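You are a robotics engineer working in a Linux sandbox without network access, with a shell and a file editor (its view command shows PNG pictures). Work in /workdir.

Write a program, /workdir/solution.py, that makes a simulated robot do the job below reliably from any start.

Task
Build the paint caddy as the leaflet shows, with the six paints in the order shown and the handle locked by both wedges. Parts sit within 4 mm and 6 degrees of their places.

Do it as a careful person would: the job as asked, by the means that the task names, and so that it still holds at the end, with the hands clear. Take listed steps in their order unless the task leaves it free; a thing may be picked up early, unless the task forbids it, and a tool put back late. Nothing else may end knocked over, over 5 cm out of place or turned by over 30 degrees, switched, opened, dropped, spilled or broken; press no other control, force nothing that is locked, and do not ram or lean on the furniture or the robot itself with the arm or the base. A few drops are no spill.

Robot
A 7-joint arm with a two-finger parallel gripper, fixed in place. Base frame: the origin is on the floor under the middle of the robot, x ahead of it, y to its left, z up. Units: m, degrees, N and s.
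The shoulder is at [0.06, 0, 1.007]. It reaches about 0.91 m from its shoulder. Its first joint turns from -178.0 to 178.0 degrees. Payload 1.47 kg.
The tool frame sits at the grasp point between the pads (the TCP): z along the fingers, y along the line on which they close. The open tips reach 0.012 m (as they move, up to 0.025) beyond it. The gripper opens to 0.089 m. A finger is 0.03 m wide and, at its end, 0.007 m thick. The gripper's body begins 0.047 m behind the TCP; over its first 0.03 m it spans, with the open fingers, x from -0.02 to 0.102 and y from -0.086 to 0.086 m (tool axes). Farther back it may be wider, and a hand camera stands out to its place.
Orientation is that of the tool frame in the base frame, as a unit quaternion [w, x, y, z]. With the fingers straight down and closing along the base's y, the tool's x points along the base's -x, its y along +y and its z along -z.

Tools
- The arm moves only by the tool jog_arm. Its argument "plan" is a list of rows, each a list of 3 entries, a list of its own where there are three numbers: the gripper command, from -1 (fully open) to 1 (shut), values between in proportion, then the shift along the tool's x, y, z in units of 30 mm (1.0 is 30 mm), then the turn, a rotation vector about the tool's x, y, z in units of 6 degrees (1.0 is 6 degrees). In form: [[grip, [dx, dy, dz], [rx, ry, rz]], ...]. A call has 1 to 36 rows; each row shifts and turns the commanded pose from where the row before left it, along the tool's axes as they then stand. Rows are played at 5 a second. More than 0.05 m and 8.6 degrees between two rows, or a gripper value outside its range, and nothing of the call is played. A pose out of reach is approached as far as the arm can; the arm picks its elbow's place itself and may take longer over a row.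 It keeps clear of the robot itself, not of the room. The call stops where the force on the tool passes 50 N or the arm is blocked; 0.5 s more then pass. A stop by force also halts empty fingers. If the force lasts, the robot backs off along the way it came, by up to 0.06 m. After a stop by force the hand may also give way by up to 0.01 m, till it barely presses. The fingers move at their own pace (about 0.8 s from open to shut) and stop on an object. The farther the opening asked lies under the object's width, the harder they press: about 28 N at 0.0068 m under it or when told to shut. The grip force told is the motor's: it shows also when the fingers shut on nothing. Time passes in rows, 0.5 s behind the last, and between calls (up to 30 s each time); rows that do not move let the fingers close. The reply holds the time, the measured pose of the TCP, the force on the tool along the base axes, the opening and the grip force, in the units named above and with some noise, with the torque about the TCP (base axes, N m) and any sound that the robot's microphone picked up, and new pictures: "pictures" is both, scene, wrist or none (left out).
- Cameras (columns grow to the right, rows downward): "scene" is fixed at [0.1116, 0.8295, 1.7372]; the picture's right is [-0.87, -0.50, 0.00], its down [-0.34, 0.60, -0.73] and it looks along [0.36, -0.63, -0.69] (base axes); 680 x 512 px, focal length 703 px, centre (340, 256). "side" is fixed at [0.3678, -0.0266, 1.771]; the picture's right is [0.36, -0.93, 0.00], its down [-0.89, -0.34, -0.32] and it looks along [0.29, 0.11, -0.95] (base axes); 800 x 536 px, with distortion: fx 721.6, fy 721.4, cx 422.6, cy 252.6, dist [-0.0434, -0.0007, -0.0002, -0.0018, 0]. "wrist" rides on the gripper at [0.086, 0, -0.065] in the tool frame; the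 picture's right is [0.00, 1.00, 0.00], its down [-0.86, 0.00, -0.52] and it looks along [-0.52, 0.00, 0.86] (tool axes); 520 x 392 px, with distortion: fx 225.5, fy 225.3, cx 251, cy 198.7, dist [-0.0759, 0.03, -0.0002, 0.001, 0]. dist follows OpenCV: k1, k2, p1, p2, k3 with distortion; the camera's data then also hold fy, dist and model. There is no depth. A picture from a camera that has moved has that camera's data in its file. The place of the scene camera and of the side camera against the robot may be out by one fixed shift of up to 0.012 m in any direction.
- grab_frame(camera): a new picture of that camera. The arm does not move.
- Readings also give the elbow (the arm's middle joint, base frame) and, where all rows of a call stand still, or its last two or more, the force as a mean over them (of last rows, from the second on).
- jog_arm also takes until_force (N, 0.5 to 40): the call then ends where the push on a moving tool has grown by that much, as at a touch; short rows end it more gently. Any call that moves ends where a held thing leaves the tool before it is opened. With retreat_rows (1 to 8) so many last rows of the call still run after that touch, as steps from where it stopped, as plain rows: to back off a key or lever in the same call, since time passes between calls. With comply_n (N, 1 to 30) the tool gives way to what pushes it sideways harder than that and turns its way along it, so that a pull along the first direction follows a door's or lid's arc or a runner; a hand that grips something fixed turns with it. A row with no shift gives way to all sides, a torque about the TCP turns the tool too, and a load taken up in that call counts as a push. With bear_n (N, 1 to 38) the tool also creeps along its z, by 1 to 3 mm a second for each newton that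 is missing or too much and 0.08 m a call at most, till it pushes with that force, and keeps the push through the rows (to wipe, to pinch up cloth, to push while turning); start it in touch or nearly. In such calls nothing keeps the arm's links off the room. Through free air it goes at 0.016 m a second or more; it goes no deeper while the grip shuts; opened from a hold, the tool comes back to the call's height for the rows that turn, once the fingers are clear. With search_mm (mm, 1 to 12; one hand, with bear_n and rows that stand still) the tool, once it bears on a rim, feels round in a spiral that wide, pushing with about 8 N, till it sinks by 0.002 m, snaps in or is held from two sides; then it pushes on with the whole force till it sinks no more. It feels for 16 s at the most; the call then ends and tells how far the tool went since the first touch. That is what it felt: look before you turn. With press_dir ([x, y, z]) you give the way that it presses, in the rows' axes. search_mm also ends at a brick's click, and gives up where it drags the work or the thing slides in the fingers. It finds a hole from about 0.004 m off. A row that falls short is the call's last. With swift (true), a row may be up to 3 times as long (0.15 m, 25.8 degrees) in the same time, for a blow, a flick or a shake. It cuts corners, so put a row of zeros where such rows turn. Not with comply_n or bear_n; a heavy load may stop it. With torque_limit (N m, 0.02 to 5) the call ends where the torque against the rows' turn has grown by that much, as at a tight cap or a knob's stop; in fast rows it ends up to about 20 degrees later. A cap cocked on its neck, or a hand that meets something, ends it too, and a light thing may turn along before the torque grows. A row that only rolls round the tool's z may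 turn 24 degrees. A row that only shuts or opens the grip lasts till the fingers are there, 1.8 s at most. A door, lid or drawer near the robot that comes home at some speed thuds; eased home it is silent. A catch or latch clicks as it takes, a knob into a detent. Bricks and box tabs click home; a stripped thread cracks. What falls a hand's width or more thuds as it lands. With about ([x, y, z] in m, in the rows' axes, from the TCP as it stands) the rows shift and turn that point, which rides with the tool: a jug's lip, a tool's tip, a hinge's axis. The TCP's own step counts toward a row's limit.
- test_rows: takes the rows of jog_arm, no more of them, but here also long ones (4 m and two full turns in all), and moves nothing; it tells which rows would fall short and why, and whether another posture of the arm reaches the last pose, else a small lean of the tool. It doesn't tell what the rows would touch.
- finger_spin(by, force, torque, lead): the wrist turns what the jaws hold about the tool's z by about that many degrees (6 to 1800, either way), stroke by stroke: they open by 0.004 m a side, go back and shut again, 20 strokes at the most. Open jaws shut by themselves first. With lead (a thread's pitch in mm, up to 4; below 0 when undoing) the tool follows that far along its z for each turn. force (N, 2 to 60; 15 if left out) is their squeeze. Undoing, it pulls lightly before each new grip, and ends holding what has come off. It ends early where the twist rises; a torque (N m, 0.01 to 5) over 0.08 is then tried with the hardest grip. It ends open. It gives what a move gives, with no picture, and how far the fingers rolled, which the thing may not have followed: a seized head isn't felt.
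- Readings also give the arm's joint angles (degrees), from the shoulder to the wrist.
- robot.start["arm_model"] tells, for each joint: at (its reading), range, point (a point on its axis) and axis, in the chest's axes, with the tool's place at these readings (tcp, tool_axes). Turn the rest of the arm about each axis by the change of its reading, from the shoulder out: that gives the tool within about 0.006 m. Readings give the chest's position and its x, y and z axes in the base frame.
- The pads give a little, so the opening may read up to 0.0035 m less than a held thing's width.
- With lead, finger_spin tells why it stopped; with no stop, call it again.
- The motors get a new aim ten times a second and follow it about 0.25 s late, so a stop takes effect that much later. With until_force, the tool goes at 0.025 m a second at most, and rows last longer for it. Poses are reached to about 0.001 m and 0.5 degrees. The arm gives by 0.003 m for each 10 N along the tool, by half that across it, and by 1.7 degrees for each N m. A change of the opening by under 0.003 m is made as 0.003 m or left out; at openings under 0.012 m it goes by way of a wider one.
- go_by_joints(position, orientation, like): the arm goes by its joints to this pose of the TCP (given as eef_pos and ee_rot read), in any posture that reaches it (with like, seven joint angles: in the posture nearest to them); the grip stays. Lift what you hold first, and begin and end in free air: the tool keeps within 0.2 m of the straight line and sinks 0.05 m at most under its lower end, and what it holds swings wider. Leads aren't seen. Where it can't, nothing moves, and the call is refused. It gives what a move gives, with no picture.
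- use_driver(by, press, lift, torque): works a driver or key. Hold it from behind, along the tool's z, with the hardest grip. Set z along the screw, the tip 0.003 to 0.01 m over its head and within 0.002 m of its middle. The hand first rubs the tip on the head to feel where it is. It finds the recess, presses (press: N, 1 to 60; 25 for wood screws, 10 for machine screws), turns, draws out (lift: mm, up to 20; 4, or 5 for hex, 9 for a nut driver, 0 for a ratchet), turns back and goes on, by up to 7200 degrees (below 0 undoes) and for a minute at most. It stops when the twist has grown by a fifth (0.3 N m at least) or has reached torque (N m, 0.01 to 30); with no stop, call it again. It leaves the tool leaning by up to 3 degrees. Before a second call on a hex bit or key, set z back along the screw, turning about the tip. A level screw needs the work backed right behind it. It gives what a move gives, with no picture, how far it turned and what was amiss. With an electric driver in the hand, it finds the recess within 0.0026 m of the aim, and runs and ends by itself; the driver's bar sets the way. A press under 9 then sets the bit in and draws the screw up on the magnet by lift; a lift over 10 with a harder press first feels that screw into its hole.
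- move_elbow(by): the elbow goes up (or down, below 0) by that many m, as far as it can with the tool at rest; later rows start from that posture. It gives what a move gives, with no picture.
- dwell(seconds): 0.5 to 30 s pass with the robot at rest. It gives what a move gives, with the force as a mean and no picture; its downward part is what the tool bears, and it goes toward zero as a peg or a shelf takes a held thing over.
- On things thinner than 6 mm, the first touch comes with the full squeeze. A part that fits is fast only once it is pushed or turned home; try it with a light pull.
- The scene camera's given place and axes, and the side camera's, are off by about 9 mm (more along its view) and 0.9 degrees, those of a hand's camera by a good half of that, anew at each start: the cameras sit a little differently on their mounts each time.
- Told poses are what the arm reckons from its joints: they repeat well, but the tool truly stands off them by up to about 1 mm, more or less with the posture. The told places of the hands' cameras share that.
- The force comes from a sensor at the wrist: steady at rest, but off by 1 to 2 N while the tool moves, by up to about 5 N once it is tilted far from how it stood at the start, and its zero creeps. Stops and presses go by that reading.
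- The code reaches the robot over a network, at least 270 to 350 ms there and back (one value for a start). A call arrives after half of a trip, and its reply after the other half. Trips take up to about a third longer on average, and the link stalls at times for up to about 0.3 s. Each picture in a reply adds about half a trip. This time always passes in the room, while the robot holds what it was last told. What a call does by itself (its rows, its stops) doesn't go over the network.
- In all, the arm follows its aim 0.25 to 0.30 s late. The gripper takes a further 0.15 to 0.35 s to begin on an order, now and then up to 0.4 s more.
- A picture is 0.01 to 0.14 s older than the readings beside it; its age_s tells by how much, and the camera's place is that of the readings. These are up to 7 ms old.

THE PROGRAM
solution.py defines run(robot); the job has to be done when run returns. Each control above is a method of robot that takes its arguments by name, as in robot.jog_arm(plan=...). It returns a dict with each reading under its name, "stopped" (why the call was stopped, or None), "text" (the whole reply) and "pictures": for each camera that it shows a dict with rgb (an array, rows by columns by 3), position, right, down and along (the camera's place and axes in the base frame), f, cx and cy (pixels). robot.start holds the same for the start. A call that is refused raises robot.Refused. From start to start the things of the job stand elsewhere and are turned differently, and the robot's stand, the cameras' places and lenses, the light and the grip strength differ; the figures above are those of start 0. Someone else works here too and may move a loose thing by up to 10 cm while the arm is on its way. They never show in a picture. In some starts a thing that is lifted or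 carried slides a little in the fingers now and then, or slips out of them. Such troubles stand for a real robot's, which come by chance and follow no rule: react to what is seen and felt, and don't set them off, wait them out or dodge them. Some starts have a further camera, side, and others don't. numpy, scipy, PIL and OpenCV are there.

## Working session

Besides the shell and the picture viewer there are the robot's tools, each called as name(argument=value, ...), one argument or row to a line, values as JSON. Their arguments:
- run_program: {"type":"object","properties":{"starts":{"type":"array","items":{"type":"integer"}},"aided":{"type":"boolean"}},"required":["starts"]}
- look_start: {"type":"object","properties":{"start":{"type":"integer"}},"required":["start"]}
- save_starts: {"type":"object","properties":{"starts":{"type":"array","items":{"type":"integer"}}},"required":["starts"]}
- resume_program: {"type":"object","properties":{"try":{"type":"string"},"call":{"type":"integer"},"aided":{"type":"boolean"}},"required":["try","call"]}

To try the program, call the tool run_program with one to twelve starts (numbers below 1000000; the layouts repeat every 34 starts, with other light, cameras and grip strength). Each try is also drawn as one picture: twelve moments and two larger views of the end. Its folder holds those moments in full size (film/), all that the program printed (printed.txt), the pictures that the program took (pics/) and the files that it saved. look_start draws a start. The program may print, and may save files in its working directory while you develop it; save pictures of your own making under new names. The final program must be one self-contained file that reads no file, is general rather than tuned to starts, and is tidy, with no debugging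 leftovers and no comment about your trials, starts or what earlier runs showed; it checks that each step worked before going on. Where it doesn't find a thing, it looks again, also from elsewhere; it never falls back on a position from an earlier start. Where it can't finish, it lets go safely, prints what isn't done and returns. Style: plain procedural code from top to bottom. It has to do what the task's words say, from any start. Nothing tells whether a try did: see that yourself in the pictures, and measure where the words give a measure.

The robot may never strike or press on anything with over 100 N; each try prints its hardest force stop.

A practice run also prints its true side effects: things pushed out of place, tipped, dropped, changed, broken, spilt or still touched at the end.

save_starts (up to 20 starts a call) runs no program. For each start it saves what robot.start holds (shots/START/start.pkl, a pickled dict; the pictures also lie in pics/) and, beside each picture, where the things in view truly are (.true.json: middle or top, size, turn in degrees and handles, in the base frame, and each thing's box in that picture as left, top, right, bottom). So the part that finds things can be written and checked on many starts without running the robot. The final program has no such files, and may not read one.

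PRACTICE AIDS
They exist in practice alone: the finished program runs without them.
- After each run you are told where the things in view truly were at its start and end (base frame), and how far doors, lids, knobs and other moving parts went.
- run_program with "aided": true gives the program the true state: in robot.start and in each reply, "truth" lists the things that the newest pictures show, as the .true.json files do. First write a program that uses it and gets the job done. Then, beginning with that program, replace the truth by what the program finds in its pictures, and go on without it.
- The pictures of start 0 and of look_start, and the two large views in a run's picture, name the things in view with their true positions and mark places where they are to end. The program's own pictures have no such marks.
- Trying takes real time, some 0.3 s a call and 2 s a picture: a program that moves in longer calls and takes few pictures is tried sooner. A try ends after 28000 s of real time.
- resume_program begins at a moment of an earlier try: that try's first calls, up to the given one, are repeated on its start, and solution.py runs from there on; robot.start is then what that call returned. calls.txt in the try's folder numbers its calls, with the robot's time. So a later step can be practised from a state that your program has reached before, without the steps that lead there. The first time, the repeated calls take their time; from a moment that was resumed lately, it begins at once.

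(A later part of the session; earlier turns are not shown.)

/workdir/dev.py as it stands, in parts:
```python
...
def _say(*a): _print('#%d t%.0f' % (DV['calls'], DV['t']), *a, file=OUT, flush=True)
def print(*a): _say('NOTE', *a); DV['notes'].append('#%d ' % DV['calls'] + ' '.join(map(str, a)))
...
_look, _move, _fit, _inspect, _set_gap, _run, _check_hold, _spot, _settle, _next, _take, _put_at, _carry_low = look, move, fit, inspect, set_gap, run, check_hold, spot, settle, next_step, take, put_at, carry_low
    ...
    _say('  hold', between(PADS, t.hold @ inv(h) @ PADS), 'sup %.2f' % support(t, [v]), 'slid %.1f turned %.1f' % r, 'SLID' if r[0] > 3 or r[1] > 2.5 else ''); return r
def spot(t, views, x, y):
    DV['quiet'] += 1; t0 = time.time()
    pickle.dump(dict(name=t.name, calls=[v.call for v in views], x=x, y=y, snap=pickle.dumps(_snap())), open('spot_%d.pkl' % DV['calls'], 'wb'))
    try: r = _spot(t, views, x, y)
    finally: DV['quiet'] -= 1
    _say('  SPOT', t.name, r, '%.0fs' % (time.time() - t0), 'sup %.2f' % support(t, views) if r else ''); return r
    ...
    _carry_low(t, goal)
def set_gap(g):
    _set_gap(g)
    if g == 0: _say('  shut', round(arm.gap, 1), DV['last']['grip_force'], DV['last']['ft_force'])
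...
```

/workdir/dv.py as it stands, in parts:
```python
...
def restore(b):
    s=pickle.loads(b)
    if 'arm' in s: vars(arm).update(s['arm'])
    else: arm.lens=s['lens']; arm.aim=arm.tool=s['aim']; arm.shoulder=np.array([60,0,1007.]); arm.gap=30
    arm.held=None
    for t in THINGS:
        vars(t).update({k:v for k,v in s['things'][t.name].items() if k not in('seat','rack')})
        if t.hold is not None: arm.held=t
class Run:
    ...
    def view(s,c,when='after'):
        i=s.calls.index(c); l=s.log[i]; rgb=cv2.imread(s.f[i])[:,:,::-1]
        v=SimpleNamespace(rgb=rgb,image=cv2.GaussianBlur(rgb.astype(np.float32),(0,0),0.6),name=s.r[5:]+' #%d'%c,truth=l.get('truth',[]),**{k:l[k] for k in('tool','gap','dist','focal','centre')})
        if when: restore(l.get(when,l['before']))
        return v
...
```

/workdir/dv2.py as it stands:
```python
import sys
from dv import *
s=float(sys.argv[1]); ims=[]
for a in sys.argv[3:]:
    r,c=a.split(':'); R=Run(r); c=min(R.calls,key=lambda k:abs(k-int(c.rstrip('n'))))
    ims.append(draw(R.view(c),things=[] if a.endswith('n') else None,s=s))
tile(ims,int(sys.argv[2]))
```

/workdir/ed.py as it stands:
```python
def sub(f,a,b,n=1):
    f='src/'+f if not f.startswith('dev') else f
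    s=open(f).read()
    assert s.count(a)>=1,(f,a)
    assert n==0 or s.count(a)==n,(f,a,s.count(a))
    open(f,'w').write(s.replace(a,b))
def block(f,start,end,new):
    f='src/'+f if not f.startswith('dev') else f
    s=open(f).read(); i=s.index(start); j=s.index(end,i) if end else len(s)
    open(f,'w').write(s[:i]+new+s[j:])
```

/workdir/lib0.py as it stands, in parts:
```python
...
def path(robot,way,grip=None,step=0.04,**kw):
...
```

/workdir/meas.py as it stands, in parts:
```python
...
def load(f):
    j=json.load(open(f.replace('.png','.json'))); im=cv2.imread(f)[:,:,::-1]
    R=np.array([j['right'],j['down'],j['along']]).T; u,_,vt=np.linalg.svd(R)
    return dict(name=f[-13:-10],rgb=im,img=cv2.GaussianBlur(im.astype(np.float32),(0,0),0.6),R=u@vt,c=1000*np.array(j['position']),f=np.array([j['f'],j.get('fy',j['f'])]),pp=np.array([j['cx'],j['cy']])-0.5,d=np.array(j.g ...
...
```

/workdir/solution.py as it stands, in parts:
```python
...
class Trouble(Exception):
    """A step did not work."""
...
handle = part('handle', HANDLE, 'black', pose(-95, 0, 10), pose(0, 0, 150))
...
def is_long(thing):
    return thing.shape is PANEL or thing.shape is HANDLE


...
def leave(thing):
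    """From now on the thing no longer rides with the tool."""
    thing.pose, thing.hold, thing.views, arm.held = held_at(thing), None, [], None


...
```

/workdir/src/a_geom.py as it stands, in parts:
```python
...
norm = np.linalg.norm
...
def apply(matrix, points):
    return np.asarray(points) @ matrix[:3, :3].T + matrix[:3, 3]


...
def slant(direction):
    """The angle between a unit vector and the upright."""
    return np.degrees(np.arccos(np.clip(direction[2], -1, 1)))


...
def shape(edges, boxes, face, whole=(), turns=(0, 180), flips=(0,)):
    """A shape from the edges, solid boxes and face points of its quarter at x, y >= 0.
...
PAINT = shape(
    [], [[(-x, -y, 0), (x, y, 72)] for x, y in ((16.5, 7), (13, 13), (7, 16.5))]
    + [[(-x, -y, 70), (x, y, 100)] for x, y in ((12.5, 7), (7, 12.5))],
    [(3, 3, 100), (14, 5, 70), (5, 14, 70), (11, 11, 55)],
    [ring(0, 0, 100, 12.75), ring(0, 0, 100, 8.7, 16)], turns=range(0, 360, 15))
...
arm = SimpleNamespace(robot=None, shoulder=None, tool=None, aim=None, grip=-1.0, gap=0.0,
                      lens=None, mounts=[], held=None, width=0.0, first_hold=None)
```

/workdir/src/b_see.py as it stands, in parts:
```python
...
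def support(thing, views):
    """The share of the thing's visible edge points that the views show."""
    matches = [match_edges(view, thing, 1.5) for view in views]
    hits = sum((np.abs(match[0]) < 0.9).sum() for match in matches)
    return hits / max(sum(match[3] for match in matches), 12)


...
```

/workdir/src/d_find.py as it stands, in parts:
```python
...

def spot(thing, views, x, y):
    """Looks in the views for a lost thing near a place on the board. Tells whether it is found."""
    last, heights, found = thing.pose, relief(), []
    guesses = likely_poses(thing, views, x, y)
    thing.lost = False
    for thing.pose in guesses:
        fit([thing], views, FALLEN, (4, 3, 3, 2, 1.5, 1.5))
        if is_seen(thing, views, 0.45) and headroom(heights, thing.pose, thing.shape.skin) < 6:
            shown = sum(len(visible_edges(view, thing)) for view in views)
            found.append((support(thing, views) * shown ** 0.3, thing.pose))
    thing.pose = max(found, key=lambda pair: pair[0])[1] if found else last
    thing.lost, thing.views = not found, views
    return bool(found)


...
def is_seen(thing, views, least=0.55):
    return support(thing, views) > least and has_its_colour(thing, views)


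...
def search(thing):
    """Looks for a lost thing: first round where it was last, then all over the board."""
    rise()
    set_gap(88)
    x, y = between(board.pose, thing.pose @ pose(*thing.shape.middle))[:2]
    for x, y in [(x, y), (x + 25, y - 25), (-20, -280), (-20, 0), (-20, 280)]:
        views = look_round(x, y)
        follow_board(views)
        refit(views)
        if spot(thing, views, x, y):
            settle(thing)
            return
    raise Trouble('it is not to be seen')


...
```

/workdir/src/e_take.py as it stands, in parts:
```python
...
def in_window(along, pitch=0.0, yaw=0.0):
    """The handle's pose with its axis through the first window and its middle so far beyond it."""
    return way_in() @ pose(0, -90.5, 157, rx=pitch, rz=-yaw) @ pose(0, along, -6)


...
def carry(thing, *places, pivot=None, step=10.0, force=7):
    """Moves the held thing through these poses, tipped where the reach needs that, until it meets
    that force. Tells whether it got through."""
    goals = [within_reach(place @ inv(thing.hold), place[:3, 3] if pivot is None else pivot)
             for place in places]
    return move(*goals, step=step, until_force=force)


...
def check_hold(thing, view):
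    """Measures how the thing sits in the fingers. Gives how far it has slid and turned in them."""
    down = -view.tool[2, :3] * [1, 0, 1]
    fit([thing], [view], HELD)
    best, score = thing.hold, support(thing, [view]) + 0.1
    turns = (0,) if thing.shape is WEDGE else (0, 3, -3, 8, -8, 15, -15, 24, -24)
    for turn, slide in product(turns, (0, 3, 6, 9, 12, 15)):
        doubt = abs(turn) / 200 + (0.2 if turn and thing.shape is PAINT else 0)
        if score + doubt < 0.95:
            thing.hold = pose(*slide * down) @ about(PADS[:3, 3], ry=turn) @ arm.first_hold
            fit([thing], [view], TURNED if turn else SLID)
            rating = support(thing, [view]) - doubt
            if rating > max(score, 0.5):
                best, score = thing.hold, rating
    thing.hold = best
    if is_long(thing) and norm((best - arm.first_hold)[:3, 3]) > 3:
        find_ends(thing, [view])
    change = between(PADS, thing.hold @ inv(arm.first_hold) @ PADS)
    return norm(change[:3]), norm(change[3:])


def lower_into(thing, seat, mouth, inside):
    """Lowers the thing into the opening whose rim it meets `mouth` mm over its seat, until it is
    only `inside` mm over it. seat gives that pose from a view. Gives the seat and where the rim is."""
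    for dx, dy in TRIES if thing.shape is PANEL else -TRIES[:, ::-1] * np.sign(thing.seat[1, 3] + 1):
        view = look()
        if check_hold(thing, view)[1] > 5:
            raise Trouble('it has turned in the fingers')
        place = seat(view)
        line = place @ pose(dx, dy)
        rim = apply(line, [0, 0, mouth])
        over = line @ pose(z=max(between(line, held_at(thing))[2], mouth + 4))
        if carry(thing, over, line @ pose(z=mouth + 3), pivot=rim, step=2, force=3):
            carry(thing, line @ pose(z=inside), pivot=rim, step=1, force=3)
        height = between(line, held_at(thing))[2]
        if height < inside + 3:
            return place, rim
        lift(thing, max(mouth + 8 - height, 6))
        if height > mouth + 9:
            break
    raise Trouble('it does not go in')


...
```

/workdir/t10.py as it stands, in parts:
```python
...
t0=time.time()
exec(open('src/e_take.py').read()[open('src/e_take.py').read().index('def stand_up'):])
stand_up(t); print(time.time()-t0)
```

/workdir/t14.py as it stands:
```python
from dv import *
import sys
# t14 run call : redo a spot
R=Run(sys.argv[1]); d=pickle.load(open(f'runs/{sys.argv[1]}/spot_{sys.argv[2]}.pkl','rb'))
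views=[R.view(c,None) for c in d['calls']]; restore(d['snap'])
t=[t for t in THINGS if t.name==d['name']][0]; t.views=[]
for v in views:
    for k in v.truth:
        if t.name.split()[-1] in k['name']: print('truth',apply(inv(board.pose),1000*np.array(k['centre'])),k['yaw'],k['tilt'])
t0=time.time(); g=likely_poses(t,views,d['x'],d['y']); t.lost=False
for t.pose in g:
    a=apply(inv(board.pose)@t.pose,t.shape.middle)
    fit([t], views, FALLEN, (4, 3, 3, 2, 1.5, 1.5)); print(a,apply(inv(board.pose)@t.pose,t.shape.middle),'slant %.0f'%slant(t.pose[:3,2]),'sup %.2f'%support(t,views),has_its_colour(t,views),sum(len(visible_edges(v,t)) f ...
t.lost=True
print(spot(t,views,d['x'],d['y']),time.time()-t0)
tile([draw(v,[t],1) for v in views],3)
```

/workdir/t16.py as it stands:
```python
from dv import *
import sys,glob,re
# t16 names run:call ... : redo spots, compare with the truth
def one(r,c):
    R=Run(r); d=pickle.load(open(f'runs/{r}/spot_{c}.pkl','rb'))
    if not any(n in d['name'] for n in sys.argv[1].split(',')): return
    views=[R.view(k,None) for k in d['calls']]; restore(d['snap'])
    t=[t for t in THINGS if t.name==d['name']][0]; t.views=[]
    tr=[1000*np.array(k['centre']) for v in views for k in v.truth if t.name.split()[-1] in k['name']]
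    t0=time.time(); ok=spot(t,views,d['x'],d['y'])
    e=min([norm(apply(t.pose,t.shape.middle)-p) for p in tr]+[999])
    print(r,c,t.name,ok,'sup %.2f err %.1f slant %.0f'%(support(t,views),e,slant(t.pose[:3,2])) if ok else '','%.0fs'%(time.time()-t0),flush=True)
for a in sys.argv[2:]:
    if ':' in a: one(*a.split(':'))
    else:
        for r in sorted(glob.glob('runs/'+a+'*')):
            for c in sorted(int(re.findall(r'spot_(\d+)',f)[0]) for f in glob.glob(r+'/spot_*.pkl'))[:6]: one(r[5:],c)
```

View /workdir/pics/a.png

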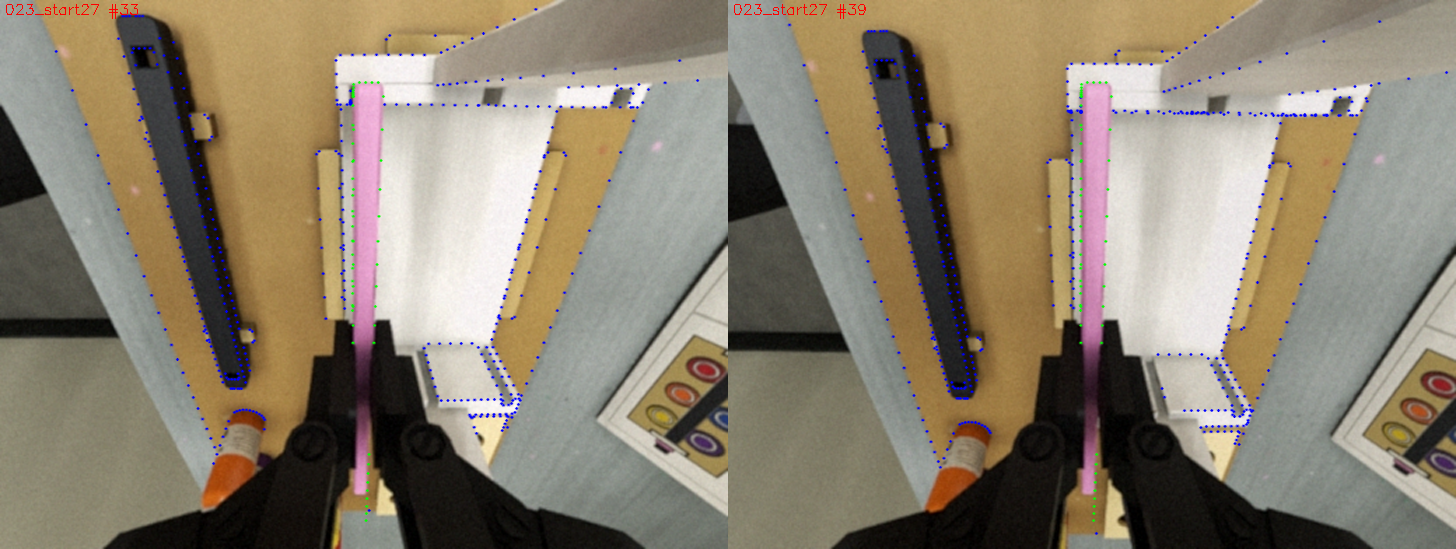

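```bash
cd /workdir && cat > t17.py <<'E'
from dv import *
import glob,os
# collect held views with the truth
cases=[]
for r in sorted(glob.glob('runs/02[0-3]_*')+glob.glob('runs/01[6-9]_*')):
    if not os.path.exists(r+'/log.pkl'): continue
    try: R=Run(r[5:])
    except Exception: continue
    seen=set()
    for i,l in enumerate(R.log):
        try: restore(l['before'])
        except Exception: break
        t=arm.held
        if not t or not l.get('truth') or arm.first_hold is None: continue
        tool=l['tool']; mid=apply(tool@t.hold,t.shape.middle)
        tr=[k for k in l['truth'] if t.name.split()[-1] in k['name'] and norm(1000*np.array(k['centre'])-mid)<35]
        if not tr: continue
        c=1000*np.array(tr[0]['centre']); d=tool[:3,:3].T@(c-mid)
        key=(t.name,arm.first_hold.tobytes())
        if key in seen: continue
        seen.add(key)
        if norm(d)>2.8 or np.random.default_rng(i+len(cases)).random()<0.12:
            v=R.view(l['call'],None); v.image=None; cases.append((r[5:],l['call'],v,l['before'],c,tr[0]['tilt'],d))
pickle.dump(cases,open('holds.pkl','wb')); print(len(cases))
E
python t17.py; cat > t18.py <<'E'
from dv import *
import sys
bad=0;n=0;t0=time.time()
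for r,c,v,snap,cen,tilt,d in pickle.load(open('holds.pkl','rb')):
    v.image=cv2.GaussianBlur(v.rgb.astype(np.float32),(0,0),0.6); restore(snap); t=arm.held
    s=check_hold(t,v); p=v.tool@t.hold; e=v.tool[:3,:3].T@(cen-apply(p,t.shape.middle)); n+=1
    w=norm(e)>2.6 or abs(slant(p[:3,2])-tilt)>2.5; bad+=w
    if w or (len(sys.argv)>1 and norm(d)>2.8): print(r,c,t.name,'true',d.round(1),'err',e.round(1),'tilt %d/%.0f'%(tilt,slant(p[:3,2])),'sup %.2f'%support(t,[v]),'BAD' if w else '')
print(n,bad,time.time()-t0)
E
python t18.py all
```

```text
45
019_start0 58 back side true [-2.6  0.6  1. ] err [-3.1  0.6  1. ] tilt 0/0 sup 0.68 BAD
022_start13 33 front side true [-1.4 -0.3  3.8] err [-1.4 -0.3  3.8] tilt 0/0 sup 0.80 BAD
022_start13 102 divider true [ 5.7 -0.6 18.3] err [ 5.7 -0.4  3.7] tilt 0/0 sup 0.96 BAD
022_start18 206 red paint true [-1.8 -0.1 13.6] err [-1.7 -0.5 -0.4] tilt 1/0 sup 0.71 
022_start19 156 deck true [0.4 0.6 3.7] err [ 0.2  0.7 -1.1] tilt 0/0 sup 0.76 
022_start22 341 orange paint true [-1.4  0.4  3.7] err [-1.3  0.4 -0.6] tilt 0/0 sup 0.73 
022_start24 161 blue paint true [ 0.7 -0.1 15.7] err [ 0.5  0.1 -1.1] tilt 0/0 sup 0.61 
022_start24 210 red paint true [0.5 0.2 3.5] err [ 0.4  0.4 -0.6] tilt 0/0 sup 0.82 
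022_start31 58 back side true [-0.4 -0.2  2.9] err [-0.3 -0.   2.9] tilt 0/0 sup 0.90 BAD
022_start31 107 deck true [-0.1 -0.1  4.7] err [-0.1  0.1 -0.7] tilt 1/0 sup 0.84 
022_start31 350 handle true [-4.   0.2 -0.2] err [-4.   0.3 -0.2] tilt 0/0 sup 0.83 BAD
022_start31 366 handle true [-6.7 -0.   0.1] err [-6.7  0.1  0.1] tilt 0/0 sup 0.78 BAD
022_start31 408 handle true [-7.1  0.1 -0.3] err [-7.1  0.2 -0.3] tilt 0/0 sup 0.80 BAD
022_start31 424 handle true [-8.2 -0.7 -0.2] err [-8.2 -0.5 -0.2] tilt 0/0 sup 0.81 BAD
022_start9 416 right wedge true [-2.8 -0.1 -1.2] err [-2.8 -0.1 -1.2] tilt 0/0 sup 0.46 BAD
023_start27 33 front side true [ 0.3  0.4 18.2] err [0.5 0.6 7.7] tilt 0/4 sup 0.91 BAD
023_start27 233 back side true [-0.8 -0.3 13.8] err [-1.  -0.2  1.7] tilt 4/4 sup 0.82 
023_start29 228 divider true [-1.1  1.1 24.5] err [-0.9  0.6 22.3] tilt 5/3 sup 0.65 BAD
023_start29 297 deck true [-0.4 -0.3  5.3] err [-0.6  0.2 -0.5] tilt 0/0 sup 0.90 
45 11 13.364853143692017
```

```bash
cd /workdir && cat > e1.py <<'E'
from ed import *
sub('e_take.py',"""    for turn, slide in product(turns, (0, 3, 6, 9, 12, 15)):
        doubt = abs(turn) / 200 + (0.2 if turn and thing.shape is PAINT else 0)""","""    for turn, slide in product(turns, range(0, 25, 3)):
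        doubt = abs(turn) / 200 + (0 if turn == 0 else 0.2 if thing.shape is PAINT else 0.06)""")
E
PYTHONPATH=. python e1.py; python t18.py all | grep -v "handle\|deck"; python dv2.py 1.4 2 023_start29:228 022_start13:102
```

```text
019_start0 58 back side true [-2.6  0.6  1. ] err [-3.1  0.6  1. ] tilt 0/0 sup 0.68 BAD
022_start13 33 front side true [-1.4 -0.3  3.8] err [-1.4 -0.3  3.8] tilt 0/0 sup 0.80 BAD
022_start13 102 divider true [ 5.7 -0.6 18.3] err [ 5.7 -0.4  3.7] tilt 0/0 sup 0.96 BAD
022_start18 206 red paint true [-1.8 -0.1 13.6] err [-1.7 -0.5 -0.4] tilt 1/0 sup 0.71 
022_start22 341 orange paint true [-1.4  0.4  3.7] err [-1.3  0.4 -0.6] tilt 0/0 sup 0.73 
022_start24 161 blue paint true [ 0.7 -0.1 15.7] err [ 0.6  0.1 -1.3] tilt 0/0 sup 0.65 
022_start24 210 red paint true [0.5 0.2 3.5] err [ 0.4  0.4 -0.6] tilt 0/0 sup 0.82 
022_start31 58 back side true [-0.4 -0.2  2.9] err [-0.3 -0.   2.9] tilt 0/0 sup 0.90 BAD
022_start9 416 right wedge true [-2.8 -0.1 -1.2] err [-2.8 -0.1 -1.2] tilt 0/0 sup 0.46 BAD
023_start27 33 front side true [ 0.3  0.4 18.2] err [0.5 0.6 7.7] tilt 0/4 sup 0.91 BAD
023_start27 233 back side true [-0.8 -0.3 13.8] err [-1.  -0.2  1.7] tilt 4/4 sup 0.82 
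023_start29 228 divider true [-1.1  1.1 24.5] err [-1.   0.3 19.4] tilt 5/3 sup 0.63 BAD
45 11 13.09516954421997
```

View /workdir/pics/a.png

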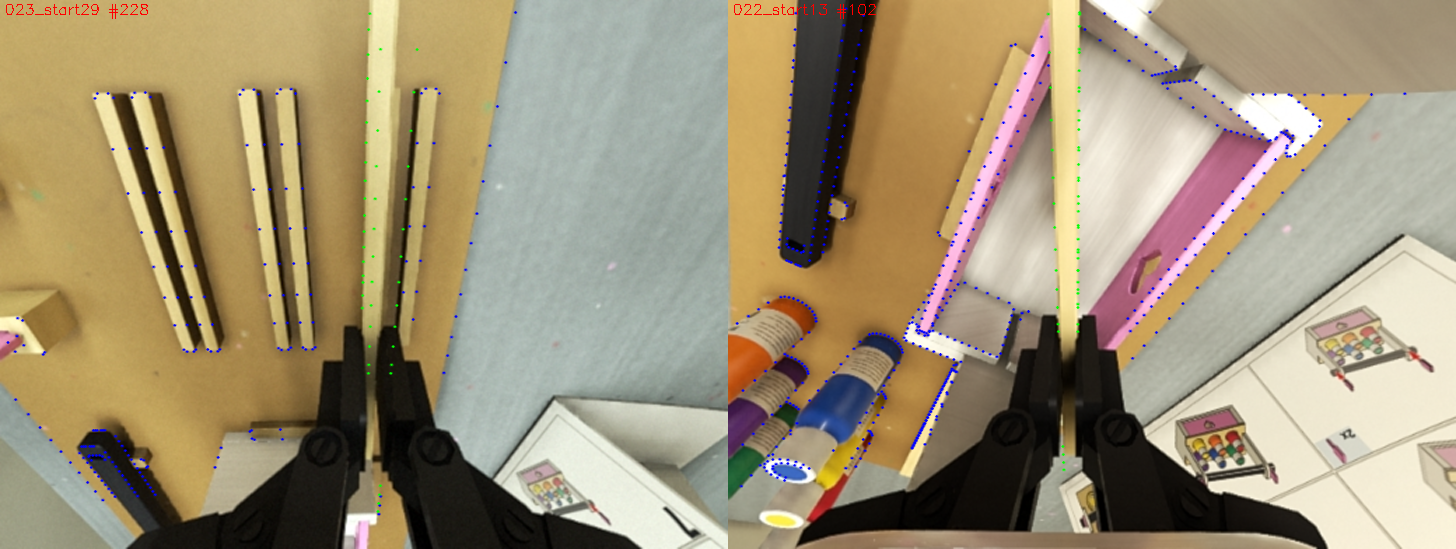

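```bash
cd /workdir && cat > e1.py <<'E'
from ed import *
sub('e_take.py',"""def lower_into(""",'''def insist_on_hold(thing, view):
    """Measures the hold. A panel is seen edge on, so after a long slide that is not sure enough."""
    slid, turned = check_hold(thing, view)
    if turned > 5 or (slid > 8 and is_long(thing)):
        raise Trouble('it has moved in the fingers')


def lower_into(''')
sub('e_take.py',"""        if check_hold(thing, view)[1] > 5:
            raise Trouble('it has turned in the fingers')
""","""        insist_on_hold(thing, view)
""")
sub('f_build.py',"""    if check_hold(thing, view)[1] > 5:
        raise Trouble('it has turned in the fingers')
""","""    insist_on_hold(thing, view)
""")
sub('d_find.py',"def spot(thing, views, x, y):","def spot(thing, views, x, y, least):")
sub('d_find.py',"is_seen(thing, views, 0.45) and headroom","is_seen(thing, views, least) and headroom")
sub('d_find.py',"""    for x, y in [(x, y), (x + 25, y - 25), (-20, -280), (-20, 0), (-20, 280)]:
""","""    for x, y, least in ((x, y, 0.63), (x + 25, y - 25, 0.58), (-20, -280, 0.63), (-20, 0, 0.63),
                        (-20, 280, 0.63), (x - 25, y + 25, 0.45)):
""")
sub('d_find.py',"if spot(thing, views, x, y):","if spot(thing, views, x, y, least):")
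sub('dev.py',"def spot(t, views, x, y):","def spot(t, views, x, y, least):")
sub('dev.py',"r = _spot(t, views, x, y)","r = _spot(t, views, x, y, least)")
sub('dev.py',"def set_gap(g):","""_slide, _second = slide_handle, enter_second_window
def _window(key, lo, hi):
    if key not in DV and RND.random() < INJECT.get(key, 0):
        DV[key] = 1; d = RND.uniform(lo, hi); carry(handle, in_window(d), step=2, force=3); arm.held = None; set_gap(arm.width + 6)
        _say('  INJECT', key, d); handle.lost = True; leave(handle); raise Trouble('injected drop')
    DV[key] = 1
def slide_handle(*p): _window('window1', -112, -25); _slide(*p)
def enter_second_window(): _window('window2', 10, 55); return _second()
def set_gap(g):""")
E
PYTHONPATH=. python e1.py; sed -i "s/spot(t,views,d\['x'\],d\['y'\])/spot(t,views,d['x'],d['y'],0.55)/" t14.py t16.py; INJ="{'side':(0.3,0.03,1),'divider':(0.3,0.03,1),'deck':(0.6,0.03,1),'paint':(0.2,0.03,1),'handle':(0.25,0.03,1),'wedge':(0.35,0.03,1),'window1':0.3,'window2':0.3}" MAXN=22 python mk.py; python -c "import ast;ast.parse(open('solution.py').read())"
```

```text
(no output)
```

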